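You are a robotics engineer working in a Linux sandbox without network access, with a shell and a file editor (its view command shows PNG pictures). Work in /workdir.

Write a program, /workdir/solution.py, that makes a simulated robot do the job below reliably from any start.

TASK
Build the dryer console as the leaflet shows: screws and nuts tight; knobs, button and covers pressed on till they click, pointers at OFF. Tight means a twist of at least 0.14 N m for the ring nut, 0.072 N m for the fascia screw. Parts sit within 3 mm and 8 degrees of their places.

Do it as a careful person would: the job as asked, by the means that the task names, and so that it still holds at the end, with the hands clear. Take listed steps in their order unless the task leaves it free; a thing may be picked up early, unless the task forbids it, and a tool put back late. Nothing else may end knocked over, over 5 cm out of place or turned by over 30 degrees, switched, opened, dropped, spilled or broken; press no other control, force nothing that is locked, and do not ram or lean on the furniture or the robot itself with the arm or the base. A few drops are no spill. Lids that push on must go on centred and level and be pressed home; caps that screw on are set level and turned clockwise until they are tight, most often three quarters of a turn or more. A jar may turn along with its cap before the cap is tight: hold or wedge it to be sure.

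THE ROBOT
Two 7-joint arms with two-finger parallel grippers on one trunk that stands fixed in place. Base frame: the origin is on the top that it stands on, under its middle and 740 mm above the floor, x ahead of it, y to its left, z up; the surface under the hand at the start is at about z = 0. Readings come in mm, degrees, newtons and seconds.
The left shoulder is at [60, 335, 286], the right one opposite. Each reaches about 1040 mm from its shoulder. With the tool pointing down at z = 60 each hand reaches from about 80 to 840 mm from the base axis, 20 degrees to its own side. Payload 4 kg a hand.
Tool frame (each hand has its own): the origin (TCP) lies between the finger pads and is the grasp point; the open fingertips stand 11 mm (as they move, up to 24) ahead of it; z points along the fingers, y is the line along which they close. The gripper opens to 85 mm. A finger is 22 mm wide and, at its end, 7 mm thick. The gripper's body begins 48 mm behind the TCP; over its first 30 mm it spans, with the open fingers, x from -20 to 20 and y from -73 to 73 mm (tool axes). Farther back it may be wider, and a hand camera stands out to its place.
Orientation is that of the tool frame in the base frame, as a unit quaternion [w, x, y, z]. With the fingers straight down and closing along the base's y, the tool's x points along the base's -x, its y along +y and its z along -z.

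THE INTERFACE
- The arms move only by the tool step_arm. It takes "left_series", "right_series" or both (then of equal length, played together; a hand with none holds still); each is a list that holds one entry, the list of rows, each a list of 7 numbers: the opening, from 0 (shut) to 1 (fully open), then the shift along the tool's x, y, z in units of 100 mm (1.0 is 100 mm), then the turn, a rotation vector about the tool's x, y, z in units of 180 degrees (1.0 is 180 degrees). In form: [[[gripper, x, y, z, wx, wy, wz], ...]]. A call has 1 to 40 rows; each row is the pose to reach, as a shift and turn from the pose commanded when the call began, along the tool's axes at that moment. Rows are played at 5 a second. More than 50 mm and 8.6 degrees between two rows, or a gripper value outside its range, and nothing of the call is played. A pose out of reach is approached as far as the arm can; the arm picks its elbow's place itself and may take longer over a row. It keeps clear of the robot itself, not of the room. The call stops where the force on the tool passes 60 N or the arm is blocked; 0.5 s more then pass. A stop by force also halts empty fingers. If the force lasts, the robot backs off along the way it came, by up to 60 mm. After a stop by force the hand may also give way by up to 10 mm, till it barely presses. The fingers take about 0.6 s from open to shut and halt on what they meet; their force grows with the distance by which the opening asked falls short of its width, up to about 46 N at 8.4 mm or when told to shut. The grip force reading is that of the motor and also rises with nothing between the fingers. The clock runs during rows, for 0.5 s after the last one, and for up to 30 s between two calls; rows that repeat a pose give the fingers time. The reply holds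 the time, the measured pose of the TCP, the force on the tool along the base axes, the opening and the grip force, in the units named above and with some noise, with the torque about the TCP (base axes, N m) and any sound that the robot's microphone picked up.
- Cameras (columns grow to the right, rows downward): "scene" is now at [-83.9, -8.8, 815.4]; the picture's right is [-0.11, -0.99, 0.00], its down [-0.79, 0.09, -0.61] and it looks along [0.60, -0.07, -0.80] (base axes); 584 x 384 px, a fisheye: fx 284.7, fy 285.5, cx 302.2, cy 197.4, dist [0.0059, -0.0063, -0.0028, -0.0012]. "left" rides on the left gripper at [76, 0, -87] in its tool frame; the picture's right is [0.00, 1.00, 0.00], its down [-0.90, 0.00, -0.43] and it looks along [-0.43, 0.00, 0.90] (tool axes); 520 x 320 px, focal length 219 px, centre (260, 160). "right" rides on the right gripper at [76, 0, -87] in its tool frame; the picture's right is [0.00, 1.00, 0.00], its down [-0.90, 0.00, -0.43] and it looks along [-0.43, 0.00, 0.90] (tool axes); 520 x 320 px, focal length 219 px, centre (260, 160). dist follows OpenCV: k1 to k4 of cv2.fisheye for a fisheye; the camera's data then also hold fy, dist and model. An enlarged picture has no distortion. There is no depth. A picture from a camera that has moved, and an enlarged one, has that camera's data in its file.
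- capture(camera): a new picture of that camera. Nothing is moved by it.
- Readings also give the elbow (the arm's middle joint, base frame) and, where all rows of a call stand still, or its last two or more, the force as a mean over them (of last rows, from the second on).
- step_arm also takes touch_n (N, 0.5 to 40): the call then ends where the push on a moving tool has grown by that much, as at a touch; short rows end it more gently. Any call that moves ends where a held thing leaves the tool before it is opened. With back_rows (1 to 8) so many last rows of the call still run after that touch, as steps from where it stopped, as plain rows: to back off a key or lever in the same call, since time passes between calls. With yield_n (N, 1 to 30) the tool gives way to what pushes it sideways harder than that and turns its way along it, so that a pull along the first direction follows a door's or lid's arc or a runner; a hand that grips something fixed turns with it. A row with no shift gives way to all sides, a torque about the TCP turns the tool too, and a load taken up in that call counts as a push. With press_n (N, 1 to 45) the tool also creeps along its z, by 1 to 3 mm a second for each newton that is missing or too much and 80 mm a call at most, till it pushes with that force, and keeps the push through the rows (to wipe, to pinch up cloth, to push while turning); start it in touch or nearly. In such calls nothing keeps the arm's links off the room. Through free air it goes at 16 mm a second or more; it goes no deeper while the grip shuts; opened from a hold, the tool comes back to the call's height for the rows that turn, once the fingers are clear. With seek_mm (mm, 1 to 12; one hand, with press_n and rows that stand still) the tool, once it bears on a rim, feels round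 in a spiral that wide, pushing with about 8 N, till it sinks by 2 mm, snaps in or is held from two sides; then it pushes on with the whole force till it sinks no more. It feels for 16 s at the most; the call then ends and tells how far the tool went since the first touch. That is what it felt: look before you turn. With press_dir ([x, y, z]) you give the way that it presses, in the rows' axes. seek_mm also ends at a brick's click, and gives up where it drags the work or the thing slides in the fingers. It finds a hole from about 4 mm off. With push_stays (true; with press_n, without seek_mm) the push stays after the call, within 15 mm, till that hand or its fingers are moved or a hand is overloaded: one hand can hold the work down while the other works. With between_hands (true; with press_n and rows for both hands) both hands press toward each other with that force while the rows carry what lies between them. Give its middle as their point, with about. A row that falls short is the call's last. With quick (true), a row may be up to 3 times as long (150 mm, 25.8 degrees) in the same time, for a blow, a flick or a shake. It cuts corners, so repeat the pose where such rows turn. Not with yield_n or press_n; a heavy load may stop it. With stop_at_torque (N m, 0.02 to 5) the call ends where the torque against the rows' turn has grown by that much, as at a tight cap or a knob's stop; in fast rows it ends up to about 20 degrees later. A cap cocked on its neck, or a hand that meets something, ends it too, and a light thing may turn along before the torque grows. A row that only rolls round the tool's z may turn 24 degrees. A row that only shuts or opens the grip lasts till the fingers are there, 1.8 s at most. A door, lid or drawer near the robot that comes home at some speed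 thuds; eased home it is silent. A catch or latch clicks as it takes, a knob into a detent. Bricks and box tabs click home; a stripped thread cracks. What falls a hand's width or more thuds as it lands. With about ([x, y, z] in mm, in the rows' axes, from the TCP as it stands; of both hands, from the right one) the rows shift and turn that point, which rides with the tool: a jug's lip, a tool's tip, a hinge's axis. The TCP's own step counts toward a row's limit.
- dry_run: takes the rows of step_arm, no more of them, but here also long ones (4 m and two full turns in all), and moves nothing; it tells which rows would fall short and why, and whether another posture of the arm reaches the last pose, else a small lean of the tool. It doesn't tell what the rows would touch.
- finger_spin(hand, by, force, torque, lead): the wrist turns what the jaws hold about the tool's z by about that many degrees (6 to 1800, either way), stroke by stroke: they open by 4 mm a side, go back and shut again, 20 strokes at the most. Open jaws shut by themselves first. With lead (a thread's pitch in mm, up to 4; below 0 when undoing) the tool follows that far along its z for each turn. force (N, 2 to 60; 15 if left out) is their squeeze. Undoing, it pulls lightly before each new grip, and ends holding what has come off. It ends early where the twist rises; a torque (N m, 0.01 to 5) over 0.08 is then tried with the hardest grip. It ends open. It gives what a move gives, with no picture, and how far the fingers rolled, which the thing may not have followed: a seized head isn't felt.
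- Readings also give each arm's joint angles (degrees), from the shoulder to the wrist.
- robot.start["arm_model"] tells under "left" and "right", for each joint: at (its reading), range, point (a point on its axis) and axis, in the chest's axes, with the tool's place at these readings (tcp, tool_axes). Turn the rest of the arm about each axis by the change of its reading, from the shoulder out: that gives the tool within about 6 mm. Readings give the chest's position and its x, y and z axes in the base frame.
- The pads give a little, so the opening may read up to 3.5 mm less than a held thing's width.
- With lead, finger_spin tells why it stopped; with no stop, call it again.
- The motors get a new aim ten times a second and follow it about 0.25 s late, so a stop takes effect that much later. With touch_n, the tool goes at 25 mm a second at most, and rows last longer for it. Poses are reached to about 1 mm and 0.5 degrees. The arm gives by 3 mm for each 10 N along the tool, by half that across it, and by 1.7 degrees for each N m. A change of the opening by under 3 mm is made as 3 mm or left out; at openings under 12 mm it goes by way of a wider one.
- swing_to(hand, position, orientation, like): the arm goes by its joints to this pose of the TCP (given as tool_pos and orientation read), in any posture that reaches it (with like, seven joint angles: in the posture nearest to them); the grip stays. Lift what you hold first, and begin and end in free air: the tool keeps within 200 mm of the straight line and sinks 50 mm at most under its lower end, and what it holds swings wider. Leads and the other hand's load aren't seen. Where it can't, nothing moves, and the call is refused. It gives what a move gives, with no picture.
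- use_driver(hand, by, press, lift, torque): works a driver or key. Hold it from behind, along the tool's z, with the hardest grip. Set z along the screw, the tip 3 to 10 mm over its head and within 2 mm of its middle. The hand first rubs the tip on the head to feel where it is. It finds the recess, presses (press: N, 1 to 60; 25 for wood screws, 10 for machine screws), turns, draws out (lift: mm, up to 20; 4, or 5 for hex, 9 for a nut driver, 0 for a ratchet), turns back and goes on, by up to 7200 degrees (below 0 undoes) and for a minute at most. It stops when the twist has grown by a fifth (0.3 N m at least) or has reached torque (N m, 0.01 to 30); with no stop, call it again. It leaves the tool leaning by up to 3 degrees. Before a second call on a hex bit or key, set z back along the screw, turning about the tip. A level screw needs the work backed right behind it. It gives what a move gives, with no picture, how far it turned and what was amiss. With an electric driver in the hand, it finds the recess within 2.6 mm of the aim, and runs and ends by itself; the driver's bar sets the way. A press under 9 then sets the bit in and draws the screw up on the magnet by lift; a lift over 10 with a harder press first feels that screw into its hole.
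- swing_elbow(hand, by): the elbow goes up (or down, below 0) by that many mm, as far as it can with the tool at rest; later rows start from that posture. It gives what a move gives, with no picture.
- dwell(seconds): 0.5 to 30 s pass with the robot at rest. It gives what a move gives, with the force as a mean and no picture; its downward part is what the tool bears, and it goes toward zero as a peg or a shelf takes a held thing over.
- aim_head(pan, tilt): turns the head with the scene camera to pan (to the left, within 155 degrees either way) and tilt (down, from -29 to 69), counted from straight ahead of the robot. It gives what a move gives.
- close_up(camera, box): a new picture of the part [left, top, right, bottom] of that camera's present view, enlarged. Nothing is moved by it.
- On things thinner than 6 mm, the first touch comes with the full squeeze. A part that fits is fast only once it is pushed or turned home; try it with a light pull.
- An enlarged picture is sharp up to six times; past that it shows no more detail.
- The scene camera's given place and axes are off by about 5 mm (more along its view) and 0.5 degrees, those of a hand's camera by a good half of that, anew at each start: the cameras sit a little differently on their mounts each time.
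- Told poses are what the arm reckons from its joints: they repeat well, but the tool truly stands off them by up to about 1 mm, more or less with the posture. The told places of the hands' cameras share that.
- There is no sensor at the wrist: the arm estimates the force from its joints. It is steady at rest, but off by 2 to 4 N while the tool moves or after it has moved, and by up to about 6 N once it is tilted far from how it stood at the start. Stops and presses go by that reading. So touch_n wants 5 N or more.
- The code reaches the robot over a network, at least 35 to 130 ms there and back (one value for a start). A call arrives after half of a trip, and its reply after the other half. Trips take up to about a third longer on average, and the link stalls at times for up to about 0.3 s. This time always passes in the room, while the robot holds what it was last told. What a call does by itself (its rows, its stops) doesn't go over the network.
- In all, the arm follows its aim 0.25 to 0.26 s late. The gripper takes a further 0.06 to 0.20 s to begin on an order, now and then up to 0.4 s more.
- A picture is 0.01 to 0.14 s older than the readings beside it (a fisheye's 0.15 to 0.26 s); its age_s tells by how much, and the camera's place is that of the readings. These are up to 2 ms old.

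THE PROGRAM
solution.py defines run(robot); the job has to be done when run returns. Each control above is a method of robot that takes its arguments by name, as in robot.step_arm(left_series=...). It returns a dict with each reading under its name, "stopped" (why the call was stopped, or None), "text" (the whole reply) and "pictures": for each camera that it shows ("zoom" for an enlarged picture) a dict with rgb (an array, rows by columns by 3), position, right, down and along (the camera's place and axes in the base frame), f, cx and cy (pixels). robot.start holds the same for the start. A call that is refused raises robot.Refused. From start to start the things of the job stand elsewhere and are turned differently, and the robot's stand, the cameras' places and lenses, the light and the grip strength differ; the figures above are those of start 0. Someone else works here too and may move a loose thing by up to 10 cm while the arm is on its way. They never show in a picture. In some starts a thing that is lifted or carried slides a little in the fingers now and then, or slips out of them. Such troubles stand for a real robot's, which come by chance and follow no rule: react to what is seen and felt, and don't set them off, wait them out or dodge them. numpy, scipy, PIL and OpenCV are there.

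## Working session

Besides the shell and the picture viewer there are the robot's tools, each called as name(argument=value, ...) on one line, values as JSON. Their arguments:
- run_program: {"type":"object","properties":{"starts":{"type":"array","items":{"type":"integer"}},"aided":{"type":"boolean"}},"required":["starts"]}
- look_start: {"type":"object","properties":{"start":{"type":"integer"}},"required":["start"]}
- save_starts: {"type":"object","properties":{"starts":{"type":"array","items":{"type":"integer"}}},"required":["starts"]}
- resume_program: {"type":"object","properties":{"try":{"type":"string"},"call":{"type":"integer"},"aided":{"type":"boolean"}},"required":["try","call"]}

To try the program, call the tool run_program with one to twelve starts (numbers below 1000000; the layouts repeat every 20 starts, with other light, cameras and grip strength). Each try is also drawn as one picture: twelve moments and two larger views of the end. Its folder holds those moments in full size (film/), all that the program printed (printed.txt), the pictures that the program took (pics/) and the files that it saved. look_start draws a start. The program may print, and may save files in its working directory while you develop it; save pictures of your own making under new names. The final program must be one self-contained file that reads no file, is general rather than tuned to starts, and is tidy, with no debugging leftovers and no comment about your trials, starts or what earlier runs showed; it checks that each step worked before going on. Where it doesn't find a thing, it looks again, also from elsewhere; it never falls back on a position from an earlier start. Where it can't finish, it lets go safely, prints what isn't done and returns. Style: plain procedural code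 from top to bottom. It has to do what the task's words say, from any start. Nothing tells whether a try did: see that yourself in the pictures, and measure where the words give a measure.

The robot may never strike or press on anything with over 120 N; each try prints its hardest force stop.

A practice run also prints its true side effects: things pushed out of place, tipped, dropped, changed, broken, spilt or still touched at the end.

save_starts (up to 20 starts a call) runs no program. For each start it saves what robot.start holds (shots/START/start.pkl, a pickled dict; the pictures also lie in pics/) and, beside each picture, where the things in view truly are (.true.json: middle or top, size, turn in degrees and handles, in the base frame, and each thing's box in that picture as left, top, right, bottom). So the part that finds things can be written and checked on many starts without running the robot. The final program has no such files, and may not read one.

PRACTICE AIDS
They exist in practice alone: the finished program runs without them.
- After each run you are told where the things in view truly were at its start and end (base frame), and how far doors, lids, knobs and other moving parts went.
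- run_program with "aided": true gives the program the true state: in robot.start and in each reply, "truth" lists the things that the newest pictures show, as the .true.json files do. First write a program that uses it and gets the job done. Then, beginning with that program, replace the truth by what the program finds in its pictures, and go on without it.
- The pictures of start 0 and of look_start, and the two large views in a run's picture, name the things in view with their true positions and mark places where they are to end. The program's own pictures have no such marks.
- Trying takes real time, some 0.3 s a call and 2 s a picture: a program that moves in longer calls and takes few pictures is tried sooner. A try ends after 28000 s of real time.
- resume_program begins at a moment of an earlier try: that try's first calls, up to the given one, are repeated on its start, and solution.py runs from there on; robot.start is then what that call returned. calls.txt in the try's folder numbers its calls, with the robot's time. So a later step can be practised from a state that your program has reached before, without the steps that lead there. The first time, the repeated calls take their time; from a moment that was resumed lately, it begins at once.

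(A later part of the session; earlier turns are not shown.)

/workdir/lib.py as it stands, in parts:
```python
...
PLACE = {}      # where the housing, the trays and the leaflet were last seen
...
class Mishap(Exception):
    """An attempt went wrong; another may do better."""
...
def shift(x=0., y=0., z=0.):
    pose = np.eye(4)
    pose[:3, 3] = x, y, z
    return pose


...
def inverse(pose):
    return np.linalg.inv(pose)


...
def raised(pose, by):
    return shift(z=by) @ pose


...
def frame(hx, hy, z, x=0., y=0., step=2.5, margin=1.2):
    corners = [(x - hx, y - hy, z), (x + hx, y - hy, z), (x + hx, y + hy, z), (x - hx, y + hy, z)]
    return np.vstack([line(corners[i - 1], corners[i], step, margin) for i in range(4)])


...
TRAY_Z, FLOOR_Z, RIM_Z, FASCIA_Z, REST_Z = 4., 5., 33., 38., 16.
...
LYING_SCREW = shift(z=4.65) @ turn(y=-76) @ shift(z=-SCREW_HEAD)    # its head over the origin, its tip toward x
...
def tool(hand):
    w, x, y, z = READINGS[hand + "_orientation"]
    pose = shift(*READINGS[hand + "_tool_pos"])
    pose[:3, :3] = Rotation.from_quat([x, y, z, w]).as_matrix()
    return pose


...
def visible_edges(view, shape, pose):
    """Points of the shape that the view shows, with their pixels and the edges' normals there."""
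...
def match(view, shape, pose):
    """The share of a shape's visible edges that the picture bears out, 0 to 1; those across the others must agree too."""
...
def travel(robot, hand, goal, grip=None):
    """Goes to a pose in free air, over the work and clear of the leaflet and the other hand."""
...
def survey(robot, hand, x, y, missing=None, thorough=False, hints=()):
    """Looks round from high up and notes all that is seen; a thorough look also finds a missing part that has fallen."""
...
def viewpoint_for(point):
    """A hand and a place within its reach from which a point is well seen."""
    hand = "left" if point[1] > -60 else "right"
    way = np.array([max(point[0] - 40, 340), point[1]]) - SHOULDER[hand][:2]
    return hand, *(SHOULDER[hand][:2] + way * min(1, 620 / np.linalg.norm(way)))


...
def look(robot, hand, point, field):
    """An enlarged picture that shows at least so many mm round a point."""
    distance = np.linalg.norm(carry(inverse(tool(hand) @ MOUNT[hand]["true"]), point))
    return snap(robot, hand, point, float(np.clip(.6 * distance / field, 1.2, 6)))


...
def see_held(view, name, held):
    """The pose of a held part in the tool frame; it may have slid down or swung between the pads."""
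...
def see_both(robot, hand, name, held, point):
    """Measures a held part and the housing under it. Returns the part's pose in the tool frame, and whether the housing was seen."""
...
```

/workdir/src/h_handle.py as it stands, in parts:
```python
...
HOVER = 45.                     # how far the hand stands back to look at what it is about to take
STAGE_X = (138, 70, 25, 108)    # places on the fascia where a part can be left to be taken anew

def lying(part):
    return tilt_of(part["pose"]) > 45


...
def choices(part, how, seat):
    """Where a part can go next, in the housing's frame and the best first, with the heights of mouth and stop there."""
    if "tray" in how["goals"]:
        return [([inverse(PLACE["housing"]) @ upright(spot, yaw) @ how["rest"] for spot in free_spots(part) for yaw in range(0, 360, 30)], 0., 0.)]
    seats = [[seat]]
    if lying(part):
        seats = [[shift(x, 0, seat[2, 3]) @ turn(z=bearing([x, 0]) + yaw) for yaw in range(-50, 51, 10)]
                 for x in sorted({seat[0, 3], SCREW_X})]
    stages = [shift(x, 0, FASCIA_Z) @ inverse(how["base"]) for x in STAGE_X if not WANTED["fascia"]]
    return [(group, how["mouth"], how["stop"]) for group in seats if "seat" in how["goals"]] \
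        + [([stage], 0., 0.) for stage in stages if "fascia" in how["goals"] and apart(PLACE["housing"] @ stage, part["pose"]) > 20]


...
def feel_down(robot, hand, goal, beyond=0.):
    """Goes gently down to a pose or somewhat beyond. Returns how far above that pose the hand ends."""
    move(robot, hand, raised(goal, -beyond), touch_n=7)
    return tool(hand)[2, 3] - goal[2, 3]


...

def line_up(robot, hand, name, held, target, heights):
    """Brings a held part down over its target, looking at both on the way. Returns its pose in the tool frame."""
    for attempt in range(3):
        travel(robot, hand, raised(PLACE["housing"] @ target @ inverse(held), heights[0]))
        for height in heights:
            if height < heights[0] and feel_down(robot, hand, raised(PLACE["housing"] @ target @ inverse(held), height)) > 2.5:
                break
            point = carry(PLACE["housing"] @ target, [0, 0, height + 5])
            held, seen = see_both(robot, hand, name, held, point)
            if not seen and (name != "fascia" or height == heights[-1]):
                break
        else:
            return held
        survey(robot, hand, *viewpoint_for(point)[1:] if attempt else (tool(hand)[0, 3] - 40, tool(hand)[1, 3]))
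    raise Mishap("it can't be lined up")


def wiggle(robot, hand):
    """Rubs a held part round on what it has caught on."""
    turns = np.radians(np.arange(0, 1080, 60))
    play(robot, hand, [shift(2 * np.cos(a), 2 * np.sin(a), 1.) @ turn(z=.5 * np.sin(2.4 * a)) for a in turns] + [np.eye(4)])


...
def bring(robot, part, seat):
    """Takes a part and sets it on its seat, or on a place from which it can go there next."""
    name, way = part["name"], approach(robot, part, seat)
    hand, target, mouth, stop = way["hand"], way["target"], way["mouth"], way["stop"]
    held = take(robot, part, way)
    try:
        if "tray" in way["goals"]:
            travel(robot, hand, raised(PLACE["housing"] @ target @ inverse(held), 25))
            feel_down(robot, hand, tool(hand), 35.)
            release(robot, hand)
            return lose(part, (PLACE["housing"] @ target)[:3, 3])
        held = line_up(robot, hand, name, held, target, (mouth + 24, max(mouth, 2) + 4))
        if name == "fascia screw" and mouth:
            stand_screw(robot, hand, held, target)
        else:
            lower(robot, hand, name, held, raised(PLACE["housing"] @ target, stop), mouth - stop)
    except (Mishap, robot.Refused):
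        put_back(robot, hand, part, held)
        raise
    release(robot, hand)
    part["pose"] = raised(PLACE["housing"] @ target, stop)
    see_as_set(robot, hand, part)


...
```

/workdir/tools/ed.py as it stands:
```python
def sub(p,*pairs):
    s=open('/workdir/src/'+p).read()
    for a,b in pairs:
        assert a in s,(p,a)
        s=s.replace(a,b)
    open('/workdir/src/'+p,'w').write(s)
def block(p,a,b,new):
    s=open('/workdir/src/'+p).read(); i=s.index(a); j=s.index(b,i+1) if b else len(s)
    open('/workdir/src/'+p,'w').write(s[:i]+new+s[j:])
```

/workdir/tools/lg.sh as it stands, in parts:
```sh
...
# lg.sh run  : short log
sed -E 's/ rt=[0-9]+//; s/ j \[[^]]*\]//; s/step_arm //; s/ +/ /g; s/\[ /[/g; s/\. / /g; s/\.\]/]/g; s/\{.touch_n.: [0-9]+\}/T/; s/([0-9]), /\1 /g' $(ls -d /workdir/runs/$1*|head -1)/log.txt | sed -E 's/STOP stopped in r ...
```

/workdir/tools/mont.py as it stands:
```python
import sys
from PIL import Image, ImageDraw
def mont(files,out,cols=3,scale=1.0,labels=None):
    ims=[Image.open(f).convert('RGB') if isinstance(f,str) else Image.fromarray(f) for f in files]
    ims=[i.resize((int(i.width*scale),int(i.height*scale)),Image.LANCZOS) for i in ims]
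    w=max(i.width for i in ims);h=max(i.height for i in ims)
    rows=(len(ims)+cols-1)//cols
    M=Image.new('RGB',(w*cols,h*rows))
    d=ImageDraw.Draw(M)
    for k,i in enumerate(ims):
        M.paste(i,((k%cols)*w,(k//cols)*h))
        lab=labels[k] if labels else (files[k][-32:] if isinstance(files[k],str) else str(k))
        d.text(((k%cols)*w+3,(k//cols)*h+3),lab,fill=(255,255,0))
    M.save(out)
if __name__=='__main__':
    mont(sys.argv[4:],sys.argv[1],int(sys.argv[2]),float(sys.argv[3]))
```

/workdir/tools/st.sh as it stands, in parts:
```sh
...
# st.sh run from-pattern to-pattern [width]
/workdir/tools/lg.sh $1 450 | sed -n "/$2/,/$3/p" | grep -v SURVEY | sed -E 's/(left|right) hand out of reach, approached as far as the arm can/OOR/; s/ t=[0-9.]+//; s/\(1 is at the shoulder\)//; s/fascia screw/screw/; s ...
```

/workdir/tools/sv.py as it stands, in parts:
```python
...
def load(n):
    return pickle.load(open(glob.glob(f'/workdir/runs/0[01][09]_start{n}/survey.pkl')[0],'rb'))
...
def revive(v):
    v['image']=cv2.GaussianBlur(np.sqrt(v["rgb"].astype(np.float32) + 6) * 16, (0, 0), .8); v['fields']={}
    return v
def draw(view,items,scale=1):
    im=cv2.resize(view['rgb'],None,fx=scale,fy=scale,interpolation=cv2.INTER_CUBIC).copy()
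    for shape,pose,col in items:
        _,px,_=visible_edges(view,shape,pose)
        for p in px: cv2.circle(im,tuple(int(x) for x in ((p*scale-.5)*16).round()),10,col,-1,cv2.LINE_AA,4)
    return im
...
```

View /workdir/view/a.png

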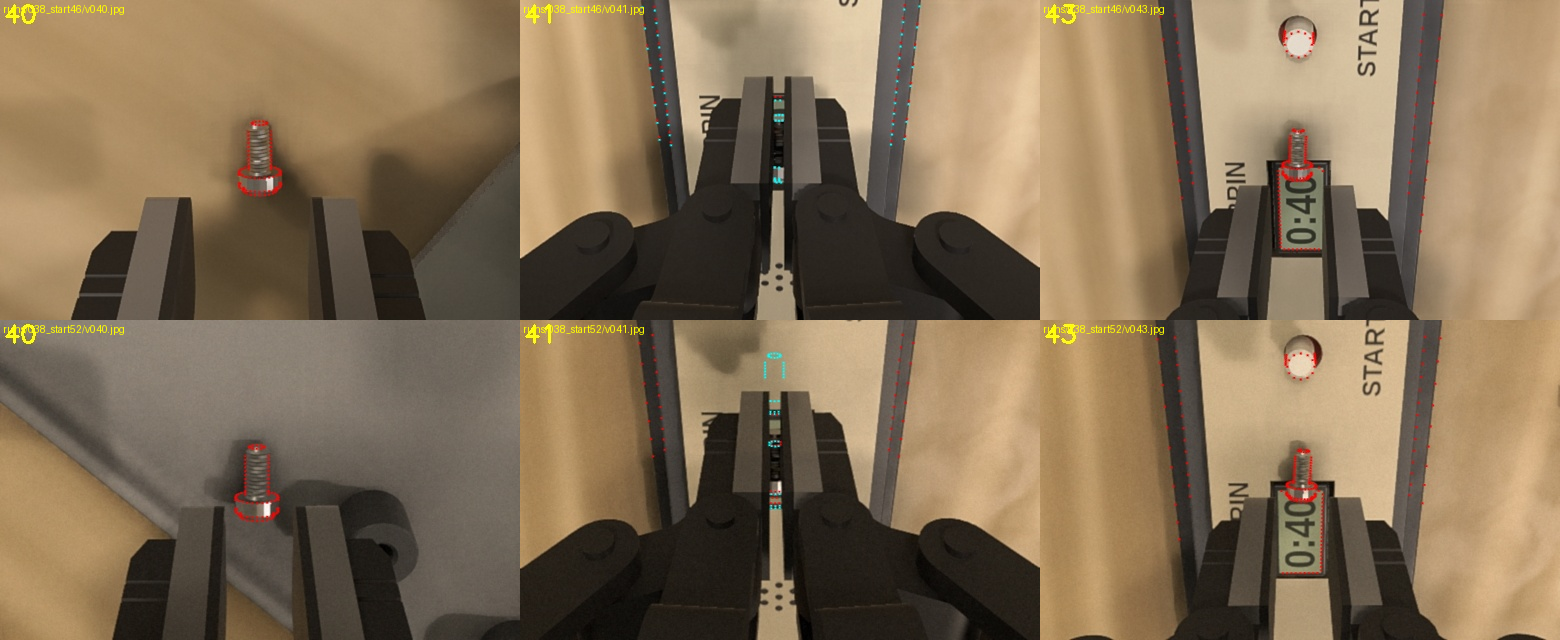

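```bash
cd /workdir; n=$(grep -n "== step 6" runs/038_start41/log.txt | head -1 | cut -d: -f1); sed -n "$((n)),$((n+32))p" runs/038_start41/log.txt | grep -v SURVEY | sed -E 's/ rt=[0-9]+//; s/ j \[[^]]*\] / /' | cut -c1-150; echo ...; n=$(grep -n "MISHAP" runs/038_start41/log.txt | head -1 | cut -d: -f1); sed -n "$((n-10)),$((n+36))p" runs/038_start41/log.txt | grep -v SURVEY | sed -E 's/ rt=[0-9]+//; s/ j \[[^]]*\] / /' | cut -c1-150
```

```text
== step 6 fascia call 150 t=198.3
   plan right w 70.0 lean 0 hand [ 640. -166.   36.  260.   -0.   -0.] target [ 0.  0. 33.  0.  0.  0.] 0.0s
151 t=201.8 travel<approach step_arm r 13  [640.6, -165.6, 81.7] F [1.4, 0.1, 0.0] w 70.8 0.1 
   fit v034 fascia q=0.78 [ 640.3 -166.5   15.7    0.    -0.1   80.1] d [-0.4 -0.2 -0.3  0.1 -0.1  0. ] 
   plan right w 70.0 lean 0 hand [ 640. -167.   36.  260.    0.    0.] target [ 0.  0. 33.  0.  0.  0.] 0.0s
153 t=202.8 take<bring step_arm r 1  [640.2, -166.4, 46.7] F [1.6, -0.7, 0.7] w 70.8 0.1 
154 t=203.8 feel_down<take step_arm r 1 {'touch_n': 7} [638.9, -166.9, 35.9] F [1.0, -0.9, 2.7] w 70.8 0.0 
155 t=205.5 take<bring step_arm r 1  [639.2, -166.9, 36.1] F [1.2, -0.8, 2.9] w 58.0 41.8 
156 t=207.7 travel<line_up step_arm r 7  [503.2, -161.9, 91.8] F [2.0, -0.1, 0.7] w 58.0 42.0 
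   fit v035 fascia q=0.80 [ 503.4 -161.2   72.    -0.1   -0.9   89.5] d [-0.2  0.  -0.3 -0.1  0.3  0. ] 
   fit v035 fascia q=0.79 [ 503.4 -161.1   72.    -0.    -0.9   89.5] d [-0.1  0.  -0.4 -0.1  0.4  0. ] W
   fit v035 housing q=0.00 [ 503.5 -160.8    0.     0.     0.    89.7] d [-0.  0.  0.  0.  0. -0.] 
   fit v035 housing q=0.00 [ 503.5 -160.8    0.     0.     0.    89.7] d [-0.  0.  0.  0.  0. -0.] W
   fit v036 fascia q=0.79 [ 503.8 -161.1   72.1   -0.1   -0.9   89.5] d [ 0.  -0.  -0.  -0.1  0.   0. ] 
   fit v036 fascia q=0.79 [ 503.8 -161.1   72.1   -0.1   -0.9   89.5] d [ 0.  -0.  -0.  -0.1  0.   0. ] W
   fit v036 housing q=0.00 [ 503.5 -160.8    0.     0.     0.    89.7] d [-0.  0.  0.  0.  0. -0.] 
   fit v036 housing q=0.00 [ 503.5 -160.8    0.     0.     0.    89.7] d [-0.  0.  0.  0.  0. -0.] W
159 t=210.0 feel_down<line_up step_arm r 1 {'touch_n': 7} [503.5, -160.6, 71.2] F [2.7, 0.6, 0.5] w 58.0 41.6 
   fit v037 fascia q=0.78 [ 503.8 -159.9   51.1   -0.1   -0.4   89.9] d [ 0.  -0.  -0.1 -0.   0.1  0. ] 
   fit v037 fascia q=0.78 [ 503.8 -159.9   51.1   -0.1   -0.3   89.9] d [ 0.  -0.  -0.1 -0.   0.1  0. ] W
   fit v037 housing q=0.24 [ 502.8 -159.3   -0.1    0.2    0.2   89.8] d [ 1.4  0.4 -0.1  0.3 -0.1  0.1] 
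   fit v037 housing q=0.53 [ 502.7 -155.5    0.2   -0.     0.    89.7] d [ 5.4  0.8  0.2 -0.   0.   0. ] W
161 t=211.2 lower<bring step_arm r 1  [503.2, -156.4, 70.8] F [1.1, -0.4, -0.2] w 58.0 42.1 
162 t=212.3 feel_down<lower step_arm r 1 {'touch_n': 7} [502.8, -157.4, 68.1] F [1.3, 0.5, 0.9] w 58.0 42.0 STOP stopped in row 1 (right hand): the fo
163 t=213.9 lower<bring step_arm r 1  [502.9, -156.0, 71.1] F [0.0, 0.1, -2.0] w 58.0 41.8 
164 t=214.6 lower<bring step_arm r 1  [503.5, -155.5, 70.8] F [-0.2, -0.8, -1.8] w 58.0 42.4 
165 t=215.8 feel_down<lower step_arm r 1 {'touch_n': 7} [503.9, -156.7, 68.6] F [-0.6, -0.9, 0.5] w 58.0 41.8 STOP stopped in row 1 (right hand): the 
166 t=216.5 lower<bring step_arm r 1  [504.4, -155.7, 71.2] F [0.3, -1.0, -1.7] w 58.0 41.7 
167 t=217.3 lower<bring step_arm r 1  [501.2, -155.8, 70.8] F [1.2, -1.0, -1.7] w 58.0 41.0 
168 t=218.4 feel_down<lower step_arm r 1 {'touch_n': 7} [501.7, -156.0, 68.6] F [1.2, -0.5, -0.4] w 58.0 41.8 STOP stopped in row 1 (right hand): the 
169 t=219.2 lower<bring step_arm r 1  [501.1, -156.0, 71.3] F [0.5, 0.7, -2.7] w 58.0 41.8 
170 t=220.0 lower<bring step_arm r 1  [502.6, -154.8, 70.9] F [0.2, -0.6, -1.7] w 58.0 41.6 
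171 t=221.1 feel_down<lower step_arm r 1 {'touch_n': 7} [503.2, -155.2, 69.2] F [0.2, -0.9, -0.8] w 58.0 41.3 STOP stopped in row 1 (right hand): the 
...
207 t=254.2 feel_down<lower step_arm r 1 {'touch_n': 7} [501.2, -153.8, 69.4] F [-0.1, 0.3, -0.5] w 58.0 41.9 STOP stopped in row 1 (right hand): the 
208 t=255.0 lower<bring step_arm r 1  [500.9, -154.0, 71.7] F [0.1, 0.0, -2.5] w 58.0 42.1 
209 t=255.8 lower<bring step_arm r 1  [504.7, -157.7, 71.3] F [0.3, 0.2, -2.0] w 58.0 42.0 
210 t=256.9 feel_down<lower step_arm r 1 {'touch_n': 7} [504.4, -157.5, 68.1] F [1.7, -0.3, -1.2] w 58.0 41.6 STOP stopped in row 1 (right hand): the 
211 t=257.7 lower<bring step_arm r 1  [504.4, -157.2, 71.1] F [1.6, -0.1, -3.1] w 58.0 42.1 
212 t=259.4 put_back<bring step_arm r 2  [504.9, -156.8, 148.9] F [1.8, 0.4, -1.3] w 58.0 42.0 
213 t=261.2 travel<put_back step_arm r 6  [640.1, -167.4, 149.0] F [0.6, -1.1, 1.0] w 58.0 42.1 
214 t=266.9 feel_down<put_back step_arm r 4 {'touch_n': 7} [640.2, -167.7, 35.7] F [0.9, -1.6, 1.8] w 58.0 41.5 STOP stopped in row 4 (right hand): th
215 t=268.3 release<put_back step_arm r 3  [640.2, -167.7, 35.7] F [1.3, -1.4, 1.3] w 66.4 0.0 
216 t=269.2 release<put_back step_arm r 2  [639.6, -167.6, 80.8] F [1.2, 0.1, 0.0] w 66.4 0.0 
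!! MISHAP it doesn't go into its place
217 t=270.0 back_off<back_off step_arm r 1  [640.3, -167.6, 115.0] F [1.5, 0.2, -0.5] w 66.4 0.1 
   plan right w 70.0 lean 0 hand [ 640. -167.   36.  260.    0.    0.] target [ 0.  0. 33.  0.  0.  0.] 0.0s
218 t=271.3 travel<approach step_arm r 1  [639.9, -166.3, 80.7] F [0.0, -0.2, 0.0] w 70.4 0.1 
   fit v038 fascia q=0.79 [ 640.2 -166.9   16.1    0.1   -0.1   80. ] d [-0.3  0.   0.1  0.  -0.1 -0. ] 
   plan right w 70.0 lean 0 hand [ 640. -167.   36.  260.    0.    0.] target [ 0.  0. 33.  0.  0.  0.] 0.0s
220 t=273.1 take<bring step_arm r 1  [640.5, -166.9, 47.7] F [-0.4, -1.0, 1.7] w 70.4 0.1 
221 t=274.2 feel_down<take step_arm r 1 {'touch_n': 7} [639.7, -166.4, 36.2] F [-0.7, -0.4, 3.3] w 70.4 0.0 
222 t=275.8 take<bring step_arm r 1  [640.0, -166.6, 36.4] F [-1.1, -0.3, 2.0] w 58.0 41.5 
223 t=277.8 travel<line_up step_arm r 7  [502.4, -155.2, 92.3] F [0.5, -0.2, -0.4] w 58.0 41.6 
   fit v039 fascia q=0.81 [ 502.5 -155.6   71.7   -0.2    0.3   89.9] d [-0.3 -0.  -0.1  0.1 -0.  -0. ] 
   fit v039 fascia q=0.80 [ 502.5 -155.5   71.8   -0.2    0.2   89.9] d [-0.2 -0.  -0.2  0.1  0.  -0. ] W
   fit v039 housing q=0.00 [ 502.7 -155.5    0.     0.     0.    89.7] d [ 0. -0.  0.  0.  0. -0.] 
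   fit v039 housing q=0.00 [ 502.7 -155.5    0.     0.     0.    89.7] d [ 0. -0.  0.  0.  0. -0.] W
   fit v040 fascia q=0.80 [ 502.7 -155.5   72.    -0.2    0.3   89.9] d [-0.  0.  0.  0.  0.  0.] 
   fit v040 fascia q=0.80 [ 502.7 -155.5   72.    -0.2    0.3   89.9] d [-0.  0.  0.  0.  0.  0.] W
   fit v040 housing q=0.00 [ 502.7 -155.5    0.     0.     0.    89.7] d [ 0. -0.  0.  0.  0. -0.] 
   fit v040 housing q=0.00 [ 502.7 -155.5    0.     0.     0.    89.7] d [ 0. -0.  0.  0.  0. -0.] W
226 t=280.0 feel_down<line_up step_arm r 1 {'touch_n': 7} [503.1, -154.9, 81.2] F [2.6, -2.4, 2.7] w 58.0 41.6 STOP stopped in row 1 (right hand): the
227 t=283.6 travel<overview step_arm r 15  [463.7, -155.6, 310.0] F [3.6, 2.4, -0.5] w 58.0 41.7 
233 t=289.4 travel<line_up step_arm r 15  [503.0, -155.1, 92.8] F [1.5, 0.6, 0.2] w 58.0 41.5 
   fit v041 fascia q=0.81 [ 503.1 -155.4   72.3   -0.1   -0.    89.2] d [ 0. -0. -0.  0. -0. -0.] 
   fit v041 fascia q=0.81 [ 503.1 -155.4   72.3   -0.1   -0.    89.2] d [ 0. -0. -0.  0. -0.  0.] W
   fit v041 housing q=0.00 [ 502.7 -155.5    0.     0.     0.    89.7] d [ 0. -0.  0.  0.  0. -0.] 
   fit v041 housing q=0.00 [ 502.7 -155.5    0.     0.     0.    89.7] d [ 0. -0.  0.  0.  0. -0.] W
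   fit v042 fascia q=0.81 [ 502.9 -155.5   72.3   -0.    -0.    89.2] d [ 0.  0. -0.  0. -0. -0.] 
   fit v042 fascia q=0.81 [ 502.9 -155.5   72.3   -0.    -0.    89.2] d [ 0.  0.  0.  0. -0. -0.] W
   fit v042 housing q=0.00 [ 502.7 -155.5    0.     0.     0.    89.7] d [ 0. -0.  0.  0.  0. -0.] 
   fit v042 housing q=0.00 [ 502.7 -155.5    0.     0.     0.    89.7] d [ 0. -0.  0.  0.  0. -0.] W
236 t=291.6 feel_down<line_up step_arm r 1 {'touch_n': 7} [502.6, -155.1, 81.3] F [2.9, 0.8, 3.9] w 58.0 41.8 STOP stopped in row 1 (right hand): the 
237 t=295.3 travel<overview step_arm r 15  [462.5, -155.0, 310.0] F [3.0, 0.4, -2.1] w 58.0 42.0 
243 t=300.8 travel<line_up step_arm r 15  [503.4, -155.5, 92.1] F [1.8, -0.4, 1.8] w 58.0 41.9 
   fit v043 fascia q=0.82 [ 503.1 -155.8   71.7   -0.1    0.4   89.1] d [ 0.   0.  -0.   0.  -0.1 -0. ] 
   fit v043 fascia q=0.82 [ 503.1 -155.8   71.7   -0.1    0.4   89.1] d [ 0.   0.  -0.   0.  -0.1 -0. ] W
   fit v043 housing q=0.00 [ 502.7 -155.5    0.     0.     0.    89.7] d [ 0. -0.  0.  0.  0. -0.] 
```

```bash
cd /workdir; cat > /tmp/c3.py <<'E'
import sys,time; sys.path.insert(0,'/workdir/tools')
from sv import *
np.set_printoptions(precision=1,suppress=True,linewidth=170)
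v=revive(pickle.load(open('/workdir/runs/038_start41/v037.pkl','rb')))
ims=[]
for name,prior,sigma,axes,pose,q,covers,shape in v['fits']:
    if name!='housing': continue
    v['covers']=covers
    ims.append(draw(v,[(shape,pose,(255,0,0))],1.5))
    print(q, match(v,shape,prior), len(visible_edges(v,shape,pose)[0]))
cv2.imwrite('/workdir/view/a.png',np.hstack(ims)[...,::-1])
E
python3 /tmp/c3.py; for s in 40 42 43 44 45 46 47 48 49 50 52; do sed -n '/== step 6/,/== step 7/p' runs/038_start$s/log.txt | grep "housing q=0\.[1-9]" | head -2 | sed -E 's/ +/ /g; s/\[[^]]*\] d/d/' | tr '\n' ' '; echo; done
```

```text
0.23810054585113094 0.30229951943528516 83
0.5297812512427075 0.30229951943528516 95
 fit v030 housing q=0.55 d [ 0.6 0.2 -0.4 -0.1 -0.1 -0.1]   fit v031 housing q=0.60 d [ 0.1 -0.3 -0.5 0.2 0.1 0. ]  
 fit v032 housing q=0.75 d [ 0.1 -0. 0.5 0. -0. -0.1]   fit v033 housing q=0.66 d [-0.2 0. 0.3 0.2 0.1 0. ]  
 fit v032 housing q=0.70 d [ 0. -0.9 0.2 -0. -0. -0. ]   fit v033 housing q=0.64 d [-0.1 -0. -0.1 -0. 0.1 -0.1]  
 fit v033 housing q=0.51 d [-1. 0.2 -0.1 0.3 -0. -0.1]   fit v034 housing q=0.67 d [ 0.6 0.2 -0.3 0.3 0. 0. ]  
 fit v033 housing q=0.58 d [ 2.9 0.9 -0.7 -0.1 -0. 0. ]   fit v034 housing q=0.59 d [-2.8 -0.4 0.2 -0.5 -0.2 -0.2]  
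 fit v030 housing q=0.53 d [-1. 0.4 0.7 -0.1 -0. -0.2]   fit v031 housing q=0.54 d [ 0.7 -0.4 -0.2 -0.1 -0.1 0.1]  
 fit v035 housing q=0.74 d [ 0.4 -0.5 -0.4 -0. -0. 0.1]   fit v036 housing q=0.62 d [-0.4 0.2 -0.7 0.2 0. -0.1]  
 fit v031 housing q=0.67 d [ 0.5 0.2 0.3 0.2 0. -0. ]   fit v032 housing q=0.48 d [-0.4 -0.3 0.2 0.3 0.1 -0. ]  
 fit v031 housing q=0.62 d [1.4 0.1 0.2 0.1 0. 0.1]   fit v032 housing q=0.61 d [-0.7 -0.7 0.2 0.2 0.2 -0.2]  
 fit v030 housing q=0.64 d [-0.1 0.3 0.1 -0.1 -0.1 0.2]   fit v031 housing q=0.60 d [ 0.3 0. 0.3 -0. 0. -0.3]  
 fit v038 housing q=0.69 d [-0.2 -0.5 -0.6 0.2 0.1 0. ]   fit v039 housing q=0.61 d [ 0.6 0.2 -0.1 -0.1 0. -0.1]  
```

View /workdir/view/a.png

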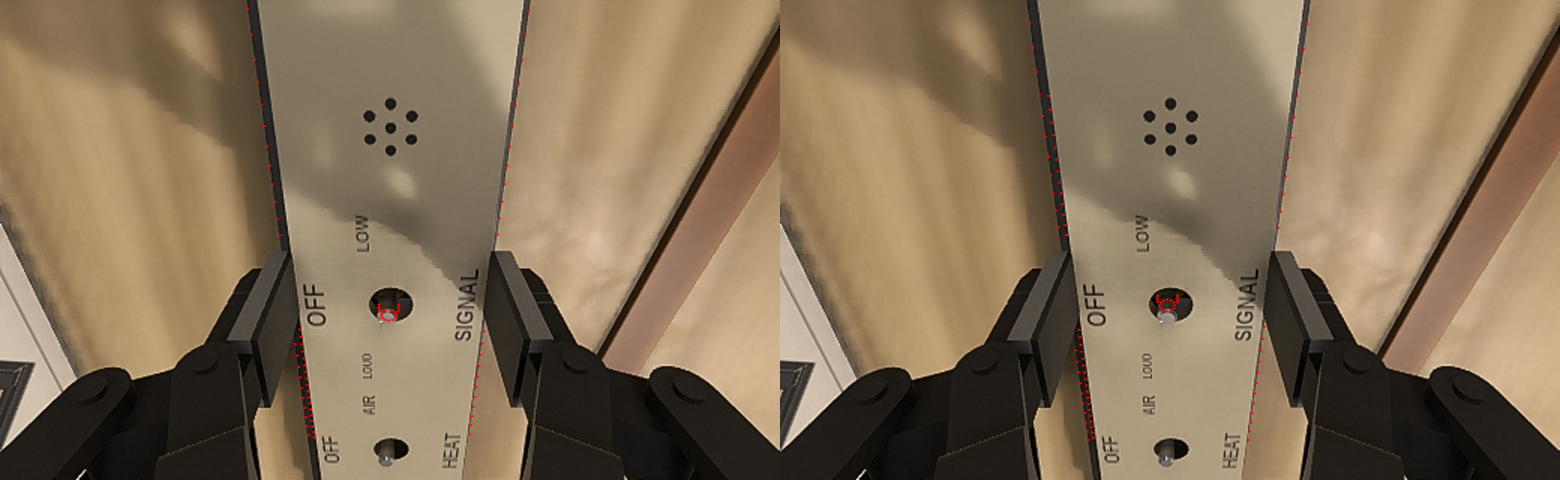

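```bash
cd /workdir; python3 tools/mont.py view/a.png 3 1 runs/038_start40/v03[01].jpg runs/038_start45/v03[34].jpg runs/038_start41/v03[56].jpg
```

```text
(no output)
```

View /workdir/view/a.png

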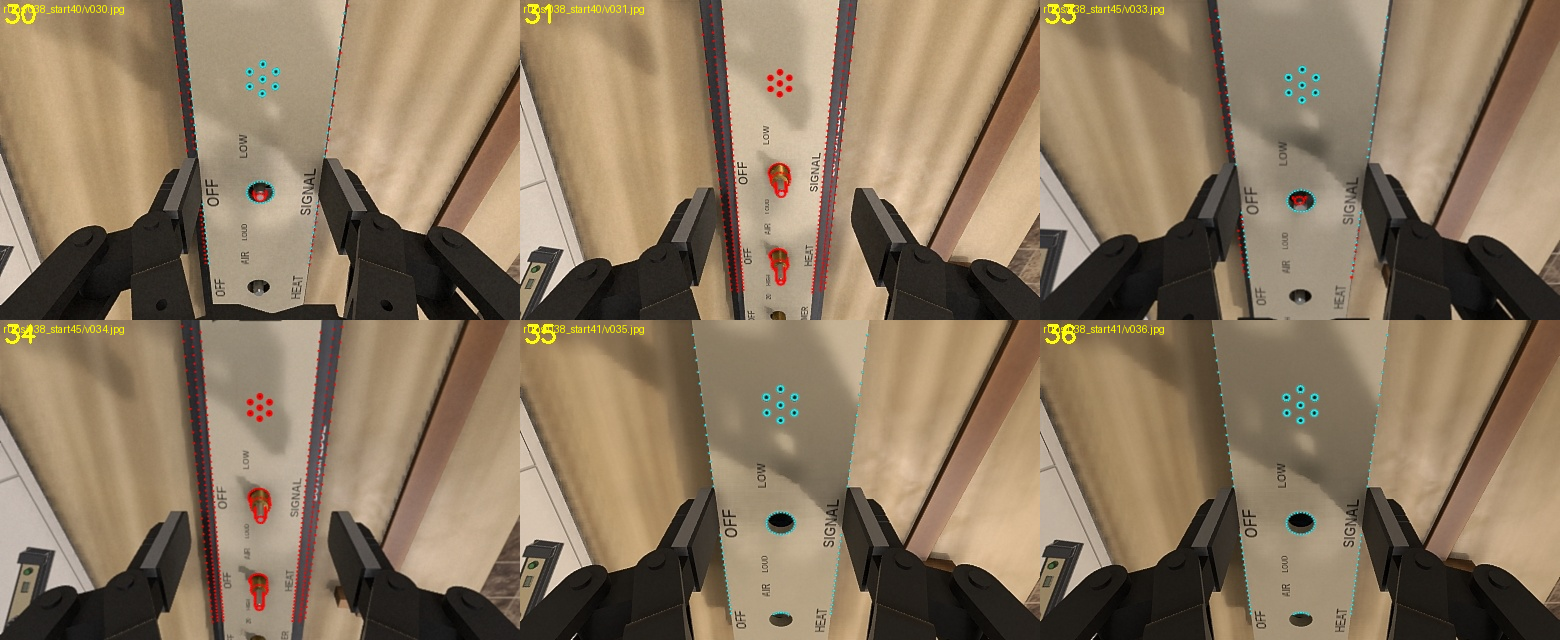

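```bash
cd /workdir; cat > /tmp/e.py <<'E'
import sys; sys.path.insert(0,'/workdir/tools')
from ed import *
block('h_handle.py','def line_up(','def wiggle','''def line_up(robot, hand, name, held, target, mouth):
    """Brings a held part down over its target, looking at both on the way. Returns its pose in the tool frame.
    The fascia hides the housing under it, so it is first held to one side."""
    stations = [shift(0, -85, mouth + 24)] * (name == "fascia") + [shift(z=mouth + 24), shift(z=max(mouth, 2) + 4)]
    for attempt in range(3):
        for station in stations:
            goal = PLACE["housing"] @ station @ target @ inverse(held)
            point = raised(PLACE["housing"] @ target, station[2, 3] + 5)[:3, 3]
            if station is not stations[-1]:
                travel(robot, hand, goal)
            elif feel_down(robot, hand, goal) > 2.5:
                break
            if name == "fascia" and station is not stations[0]:
                held = see_held(look(robot, hand, point, 110), name, held)
                continue
            held, seen = see_both(robot, hand, name, held, point)
            if not seen:
                break
        else:
            return held
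        survey(robot, hand, *viewpoint_for(point)[1:] if attempt else (tool(hand)[0, 3] - 40, tool(hand)[1, 3]))
    raise Mishap("it can't be lined up")


''')
sub('h_handle.py',('target, (mouth + 24, max(mouth, 2) + 4))','target, mouth)'),
('STAGE_X = (138, 70, 25, 108)    #','STAGE_X = (134, 70, 26)         #'),
('''    stages = [shift(x, 0, FASCIA_Z) @ inverse(how["base"]) for x''','''    stages = [shift(x, 0, FASCIA_Z) @ (LYING_SCREW if lying(part) else np.eye(4)) for x'''))
E
python3 /tmp/e.py; grep -h "passed 60\|force on the tool passed\|blocked" runs/038_start4[035]/log.txt | sed -E 's/ rt=[0-9]+//; s/ j \[[^]]*\] / /' | cut -c1-200; sed -n '/== step 16/,$p' runs/038_start45/log.txt | grep -v SURVEY | sed -E 's/ rt=[0-9]+//; s/ j \[[^]]*\] / /; s/ t=[0-9.]+//; s/step_arm//' | cut -c1-135 | head -62
```

```text
567 t=1191.9 press<install step_arm r 2  [473.0, 78.9, 71.6] F [-1.4, 0.2, 2.5] w 0.0 34.7 STOP stopped in row 2 (right hand): the force on the tool passed its limit at 70 N (the readings are from aft
213 t=400.6 feel_down<lower step_arm l 1 {'touch_n': 7} [469.4, -68.4, 57.1] F [2.2, 6.8, 2.7] w 0.0 39.3 STOP stopped in row 1 (left hand): the force on the tool passed its limit at 60 N (the reading
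586 t=1201.8 press<install step_arm r 2  [504.8, -417.8, 76.9] F [-3.4, 1.3, 5.9] w 0.0 31.8 STOP stopped in row 2 (right hand): the force on the tool passed its limit at 62 N (the readings are from a
601 t=1216.1 feel_down<press step_arm r 1 {'touch_n': 7} [505.6, -417.8, 77.0] F [-4.4, 0.3, 7.3] w 0.0 32.0 STOP stopped in row 1 (right hand): the force on the tool passed its limit at 63 N (the rea
== step 16 end cover call 561
   plan right w 48.0 lean 0 hand [ 367. -486.   37.  146.   -2.   -2.] target [-212.    0.   26.    0.    0.    0.] 0.0s
562 travel<approach  r 9  [365.9, -483.1, 83.1] F [-1.7, 1.6, 1.4] w 49.7 0.0 
   fit v101 end cover q=0.77 [ 367.4 -486.9    1.4   -2.6   -1.5   56.3] d [-0.8  0.5  0.9 -0.1 -0.2 -0.1] 
   plan right w 48.0 lean 0 hand [ 366. -486.   37.  146.   -1.   -2.] target [-212.    0.   26.    0.    0.    0.] 0.0s
564 take<bring  r 1  [364.5, -486.5, 51.1] F [-0.2, 1.9, 0.9] w 49.7 0.0 
565 feel_down<take  r 1 {'touch_n': 7} [365.4, -485.6, 37.9] F [-1.6, 1.9, 1.8] w 49.7 0.1 
566 take<bring  r 1  [365.4, -485.5, 37.8] F [-1.7, 2.0, 1.8] w 35.9 41.7 
567 travel<line_up  r 7  [504.8, -418.1, 94.3] F [-1.2, 1.4, 0.9] w 35.9 41.6 
   fit v102 end cover q=0.76 [ 505.6 -418.3   58.5   -1.5   -1.8   84.6] d [-0.3  0.  -0.8  0.   1.6  0. ] 
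   fit v102 end cover q=0.76 [ 505.8 -418.3   58.8   -1.7   -2.    84.6] d [-0.1  0.  -1.1  0.1  1.8  0. ] W
   fit v102 housing q=0.69 [ 525.1 -207.3    1.    -0.4   -0.5   84.8] d [-0.5  0.3  0.6 -0.6 -0.1  0.1] 
569 feel_down<line_up  r 1 {'touch_n': 7} [505.1, -418.7, 72.9] F [-1.8, 1.7, 2.5] w 35.9 41.8 
   fit v103 end cover q=0.79 [ 505.2 -418.6   36.4    0.9    0.7   85. ] d [ 0.4  0.1  0.5  0.1 -1.4  0.1] 
   fit v103 end cover q=0.79 [ 505.4 -418.6   37.    -0.4   -0.4   85.2] d [ 0.  -0.  -0.1  0.   0.2 -0. ] W
   fit v103 housing q=0.68 [ 525.8 -207.6    1.4   -0.3   -0.3   84.7] d [-0.3 -0.2  1.2 -0.4 -0.  -0.1] 
571 lower<bring  r 1  [505.2, -418.7, 72.6] F [-1.1, 1.4, 1.7] w 35.9 41.3 
572 feel_down<lower  r 1 {'touch_n': 7} [506.0, -418.5, 69.1] F [-1.3, 1.1, 3.3] w 35.9 41.7 STOP stopped in row 1 (right hand): the fo
573 lower<bring  r 1  [505.5, -418.4, 71.2] F [-0.7, 1.3, 2.3] w 35.9 41.9 
574 lower<bring  r 1  [507.2, -418.3, 72.5] F [-1.1, 2.0, 2.4] w 35.9 41.3 
575 feel_down<lower  r 1 {'touch_n': 7} [506.4, -419.2, 68.3] F [-1.6, 1.1, 3.0] w 35.9 41.2 STOP stopped in row 1 (right hand): the fo
576 release<bring  r 3  [506.5, -419.2, 68.3] F [-1.2, 1.0, 1.7] w 43.9 0.0 
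577 release<bring  r 2  [506.4, -418.9, 114.1] F [-1.0, 1.9, 0.0] w 43.9 0.1 
   fit v104 housing q=0.67 [ 525.4 -207.1    0.6   -0.4   -0.5   84.8] d [ 0.4  0.7  0.4 -0.6 -0.   0.1] 
   fit v104 end cover q=0.67 [ 506.9 -419.2   30.7   -0.    -0.    84.7] d [-0.9 -1.2  0.9  0.6  0.  -0. ] 
579 travel<hand_over  r 1  [506.7, -419.3, 101.1] F [-0.8, 2.3, 1.7] w 0.0 0.8 
580 press<install  r 1  [505.5, -417.3, 82.1] F [-1.1, 0.2, 1.7] w 0.0 33.3 
581 feel_down<press  r 1 {'touch_n': 7} [505.3, -418.1, 76.9] F [-0.9, 1.8, 2.0] w 0.0 34.2 STOP stopped in row 1 (right hand): the for
582 press<install  r 2  [505.1, -418.0, 77.0] F [-1.4, 1.1, 5.0] w 0.0 34.1 
583 press<install  r 2  [505.4, -418.1, 76.9] F [-3.9, 1.9, 12.9] w 0.0 31.9 
584 press<install  r 2  [505.6, -418.2, 76.7] F [-6.7, 3.6, 24.9] w 0.0 31.4 
585 press<install  r 2  [505.6, -418.1, 76.6] F [-11.0, 4.3, 40.1] w 0.0 31.9 
586 press<install  r 2  [504.8, -417.8, 76.9] F [-3.4, 1.3, 5.9] w 0.0 31.8 STOP stopped in row 2 (right hand): the force on the tool p
587 press<install  r 1  [505.6, -418.3, 78.7] F [-0.2, 1.0, 0.4] w 0.0 34.2  stops so far:1, the hardest at 62 N
588 feel_down<press  r 1 {'touch_n': 7} [506.0, -418.1, 77.0] F [-0.8, 0.9, 1.4] w 0.0 33.4 STOP stopped in row 1 (right hand): the for
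589 press<install  r 1  [505.1, -418.4, 107.5] F [-1.6, 0.0, 1.9] w 49.7 0.1  stops so far:1, the hardest at 62 N
   fit v105 housing q=0.71 [ 525.5 -207.1    0.2   -0.5   -0.5   84.8] d [-0.   0.3  0.1 -0.6 -0.   0. ] 
   fit v105 end cover q=0.57 [ 509.1 -420.3   26.1   -0.3   -0.3   84.7] d [-1.8 -3.4  0.   0.2  0.  -0.1] 
   fit v105 end cover q=0.74 [ 507.7 -419.4   30.2    2.6    1.5   84. ] d [-1.  -1.9  4.1  3.3 -0.5 -0.8] W
!! MISHAP it hasn't clicked on
591 back_off<back_off  r 1  [505.1, -418.9, 114.7] F [-0.8, 0.4, 1.3] w 49.7 0.1  stops so far:1, the hardest at 62 N
592 travel<hand_over  r 1  [511.0, -420.9, 101.1] F [-1.9, 1.1, 2.0] w 0.0 30.9  stops so far:1, the hardest at 62 N
593 press<install  r 1  [504.9, -417.5, 82.4] F [-0.5, 0.8, 2.3] w 0.0 30.5  stops so far:1, the hardest at 62 N
594 feel_down<press  r 1 {'touch_n': 7} [505.6, -417.9, 77.1] F [-1.0, 1.7, 2.5] w 0.0 30.2 STOP stopped in row 1 (right hand): the for
595 press<install  r 2  [505.6, -417.8, 77.0] F [-1.8, 2.0, 5.6] w 0.0 31.3  stops so far:1, the hardest at 62 N
596 press<install  r 2  [505.7, -417.9, 76.9] F [-3.2, 2.9, 13.5] w 0.0 31.3  stops so far:1, the hardest at 62 N
597 press<install  r 2  [505.8, -417.9, 76.8] F [-6.8, 3.6, 25.6] w 0.0 31.9  stops so far:1, the hardest at 62 N
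598 press<install  r 2  [505.9, -418.1, 76.8] F [-9.8, 5.1, 39.0] w 0.0 32.3  stops so far:1, the hardest at 62 N
599 press<install  r 2  [506.0, -418.0, 76.6] F [-13.9, 5.6, 58.0] w 0.0 32.0  stops so far:1, the hardest at 62 N
600 press<install  r 1  [506.0, -418.1, 76.7] F [-10.9, 6.1, 50.4] w 0.0 31.9  stops so far:1, the hardest at 62 N
601 feel_down<press  r 1 {'touch_n': 7} [505.6, -417.8, 77.0] F [-4.4, 0.3, 7.3] w 0.0 32.0 STOP stopped in row 1 (right hand): the for
602 press<install  r 1  [505.7, -418.7, 106.3] F [-0.1, 0.7, 0.5] w 50.4 0.0  stops so far:2, the hardest at 63 N
   fit v106 housing q=0.71 [ 525.9 -207.2    0.3   -0.5   -0.5   84.8] d [-0.1  0.1  0.2 -0.7 -0.  -0. ] 
   fit v106 end cover q=0.59 [ 504.3 -419.8   26.5   -0.3   -0.5   84.4] d [-1.6  1.7  0.2  0.1 -0.1 -0.4] 
   fit v106 end cover q=0.79 [ 507.7 -419.2   29.7    4.6    2.5   83.6] d [-0.7 -1.5  3.5  5.3 -1.2 -1.1] W
!! MISHAP it hasn't clicked on
604 back_off<back_off  r 1  [505.6, -418.9, 114.9] F [-1.7, 0.8, -0.1] w 50.4 0.1  stops so far:2, the hardest at 63 N
605 travel<hand_over  r 1  [513.5, -420.8, 100.0] F [-0.9, 1.6, 1.0] w 0.0 31.8  stops so far:2, the hardest at 63 N
606 press<install  r 1  [505.8, -418.3, 82.3] F [-1.3, -0.1, 0.7] w 0.0 31.8  stops so far:2, the hardest at 63 N
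607 feel_down<press  r 1 {'touch_n': 7} [504.8, -417.7, 77.3] F [-2.7, 0.5, 3.2] w 0.0 31.4 STOP stopped in row 1 (right hand): the for
608 press<install  r 2  [506.3, -418.6, 77.0] F [-4.4, 1.8, 6.8] w 0.0 31.7  stops so far:2, the hardest at 63 N
609 press<install  r 2  [506.4, -418.4, 76.9] F [-6.0, 1.4, 14.7] w 0.0 32.1  stops so far:2, the hardest at 63 N
```

```bash
cd /workdir; cat > tools/sl.sh <<'E'
#!/bin/bash
# sl.sh run from to [width]: compact log between patterns
sed -n "/$2/,/$3/p" /workdir/runs/$1/log.txt | grep -v SURVEY | sed -E "s/ rt=[0-9]+//; s/ j \[[^]]*\] / /; s/ t=[0-9.]+//; s/step_arm//; s/\{'touch_n': 7\}//; s/stops so far.*//; s/stopped in row [0-9]* \([a-z]* hand\)://; s/the force on the tool changed.*/touch/; s/ +/ /g; s/fascia screw/screw/; s/<(bring|install)//" | cut -c1-${4:-140}
E
chmod +x tools/sl.sh; tools/sl.sh 038_start45 "^609 " "== step 17" | grep -v " press r 2" | head -48; python3 tools/mont.py view/a.png 3 1 runs/038_start45/v10[345689].jpg
```

```text
613 press r 1 [506.5, -418.3, 76.6] F [-10.9, 1.9, 47.9] w 0.0 31.7 
614 feel_down<press r 1 [506.4, -418.2, 76.9] F [-4.8, 2.6, 6.8] w 0.0 32.0 STOP touch
615 press r 1 [506.4, -418.3, 106.0] F [-0.6, 1.1, 0.4] w 49.9 0.0 
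 fit v107 housing q=0.70 [ 525.8 -207.1 0.6 -0.4 -0.5 84.8] d [ 0.1 0.5 0.3 -0.6 -0.1 -0. ] 
 fit v107 end cover q=0.58 [ 504.3 -419.8 26.6 -0.2 -0.5 83.7] d [-1.7 1.8 0.3 0.1 -0.1 -1.1] 
 fit v107 end cover q=0.81 [ 507.7 -419.3 29.9 4.5 2.5 82.8] d [-0.9 -1.6 3.7 5.2 -1. -1.9] W
!! MISHAP it hasn't clicked on
617 back_off<back_off r 1 [505.6, -418.2, 115.4] F [-1.3, 0.3, -0.1] w 49.9 0.1 
 plan right w 48.0 lean 0 hand [ 406. -608. 40. 178. 0. 0.] target [-212. 0. 26. 0. 0. 0.] 0.0s
618 travel<approach r 7 [406.4, -607.9, 84.8] F [-1.3, 0.5, 1.2] w 47.3 0.0 
 fit v108 end cover q=0.75 [ 406.3 -608.3 3.7 -0.1 -0.4 88.3] d [-0.7 -0.6 -0.3 -0.3 -0.2 0.3] 
 plan right w 48.0 lean 0 hand [ 406. -608. 40. 178. 0. 0.] target [-212. 0. 26. 0. 0. 0.] 0.0s
620 take r 1 [405.9, -608.1, 54.4] F [0.4, 1.6, -0.8] w 47.3 0.0 
621 feel_down<take r 1 [406.4, -608.2, 40.3] F [-0.5, 1.9, 2.1] w 47.3 0.1 
622 take r 1 [406.3, -608.1, 40.5] F [-0.6, 1.7, 1.9] w 35.9 41.9 
623 travel<line_up r 8 [505.1, -418.1, 94.0] F [-0.9, 1.4, 0.6] w 35.9 41.4 
 fit v109 end cover q=0.72 [ 506.3 -418.2 54.7 -1.1 -1.3 85.1] d [ 0.6 0. 2.5 -0. 0.8 0.1] 
 fit v109 end cover q=0.73 [ 505.7 -418.2 53.9 -0.7 -0.9 85.1] d [ 0.1 0. 3.3 -0. 0.3 0.1] W
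 fit v109 housing q=0.69 [ 525.9 -207.2 0.7 -0.4 -0.6 84.9] d [-0.2 0.3 0.2 -0.6 -0.1 0.1] 
625 feel_down<line_up r 1 [505.9, -418.3, 85.7] F [-2.9, 1.8, 2.0] w 35.9 42.0 STOP touch
626 travel<overview r 7 [466.3, -418.0, 310.2] F [-0.8, 0.6, 1.4] w 35.9 42.0 
632 travel<line_up r 7 [505.8, -418.7, 96.1] F [0.3, 0.7, 1.6] w 35.9 42.3 
 fit v110 end cover q=0.78 [ 506.1 -418.7 56.6 -0.7 -0.5 84.8] d [ 0.1 -0. -0.4 0.1 0.3 -0. ] 
 fit v110 end cover q=0.78 [ 506. -418.7 56.5 -0.6 -0.4 84.8] d [ 0.1 -0. -0.3 0. 0.2 -0. ] W
 fit v110 housing q=0.66 [ 525.6 -206.6 0.2 -0. -0.2 84.6] d [ 0.4 1.6 -0.3 -0.1 -0.1 -0.3] 
634 feel_down<line_up r 1 [506.3, -418.1, 86.0] F [1.3, 1.1, 2.7] w 35.9 41.5 STOP touch
635 travel<overview r 7 [466.3, -418.6, 310.6] F [-1.0, 1.8, 0.6] w 35.9 41.1 
641 travel<line_up r 7 [505.0, -418.0, 95.4] F [-1.4, 0.8, 1.3] w 35.9 42.1 
 fit v111 end cover q=0.78 [ 504.9 -417.7 55.8 0.1 -0.2 84.3] d [-0. 0. 0. -0. -0. 0.] 
 fit v111 end cover q=0.78 [ 504.9 -417.7 55.8 0.1 -0.2 84.3] d [-0. 0. -0. -0. 0. 0.] W
 fit v111 housing q=0.70 [ 526. -207.2 0.8 -0.4 -0.6 84.8] d [-0.6 -0.8 0.3 -0.6 -0.1 0.3] 
643 feel_down<line_up r 1 [505.7, -418.5, 86.2] F [-0.2, 1.5, 3.4] w 35.9 42.1 STOP touch
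644 travel<overview r 7 [466.4, -417.3, 310.3] F [0.2, 0.9, -0.6] w 35.9 41.7 
650 put_back r 1 [466.4, -417.3, 309.6] F [0.0, 0.9, -0.6] w 35.9 41.7 
651 travel<put_back r 8 [406.8, -608.6, 150.6] F [-0.3, 2.0, 0.8] w 35.9 41.2 
652 feel_down<put_back r 4 [406.6, -608.6, 43.8] F [-0.9, -0.6, 2.0] w 35.9 41.7 STOP touch
653 release<put_back r 3 [406.7, -608.6, 43.8] F [-0.8, -0.6, 2.1] w 43.9 0.1 
654 release<put_back r 2 [407.0, -609.1, 89.0] F [-0.1, 0.2, 0.0] w 43.9 0.1 
!! MISHAP it can't be lined up
655 back_off<back_off r 1 [406.7, -608.8, 114.9] F [-0.6, 1.3, 0.5] w 43.9 0.1 
656 travel<hand_over r 7 [512.3, -420.7, 100.0] F [-1.4, 1.7, 0.9] w 0.0 32.0 
657 press r 1 [506.8, -418.5, 82.4] F [1.3, 1.5, 2.6] w 0.0 32.4 
658 feel_down<press r 1 [507.4, -418.1, 77.5] F [0.0, 0.9, 2.9] w 0.0 32.7 STOP touch
664 press r 1 [507.1, -418.4, 77.0] F [-4.4, 3.5, 50.4] w 0.0 31.6 
665 feel_down<press r 1 [506.4, -418.3, 77.4] F [-2.3, 2.0, 6.4] w 0.0 32.0 STOP touch
666 press r 1 [506.5, -418.6, 106.1] F [-1.6, 2.2, 1.2] w 50.4 0.0 
 fit v112 housing q=0.70 [ 526. -207.6 0.6 -0.5 -0.5 84.8] d [-0.5 0.3 0.4 -0.6 -0.1 0. ] 
 fit v112 end cover q=0.50 [ 508.6 -424.3 26.8 -0.2 -0.6 87.8] d [-5.3 -2.4 0.4 0.1 -0.2 3. ] 
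```

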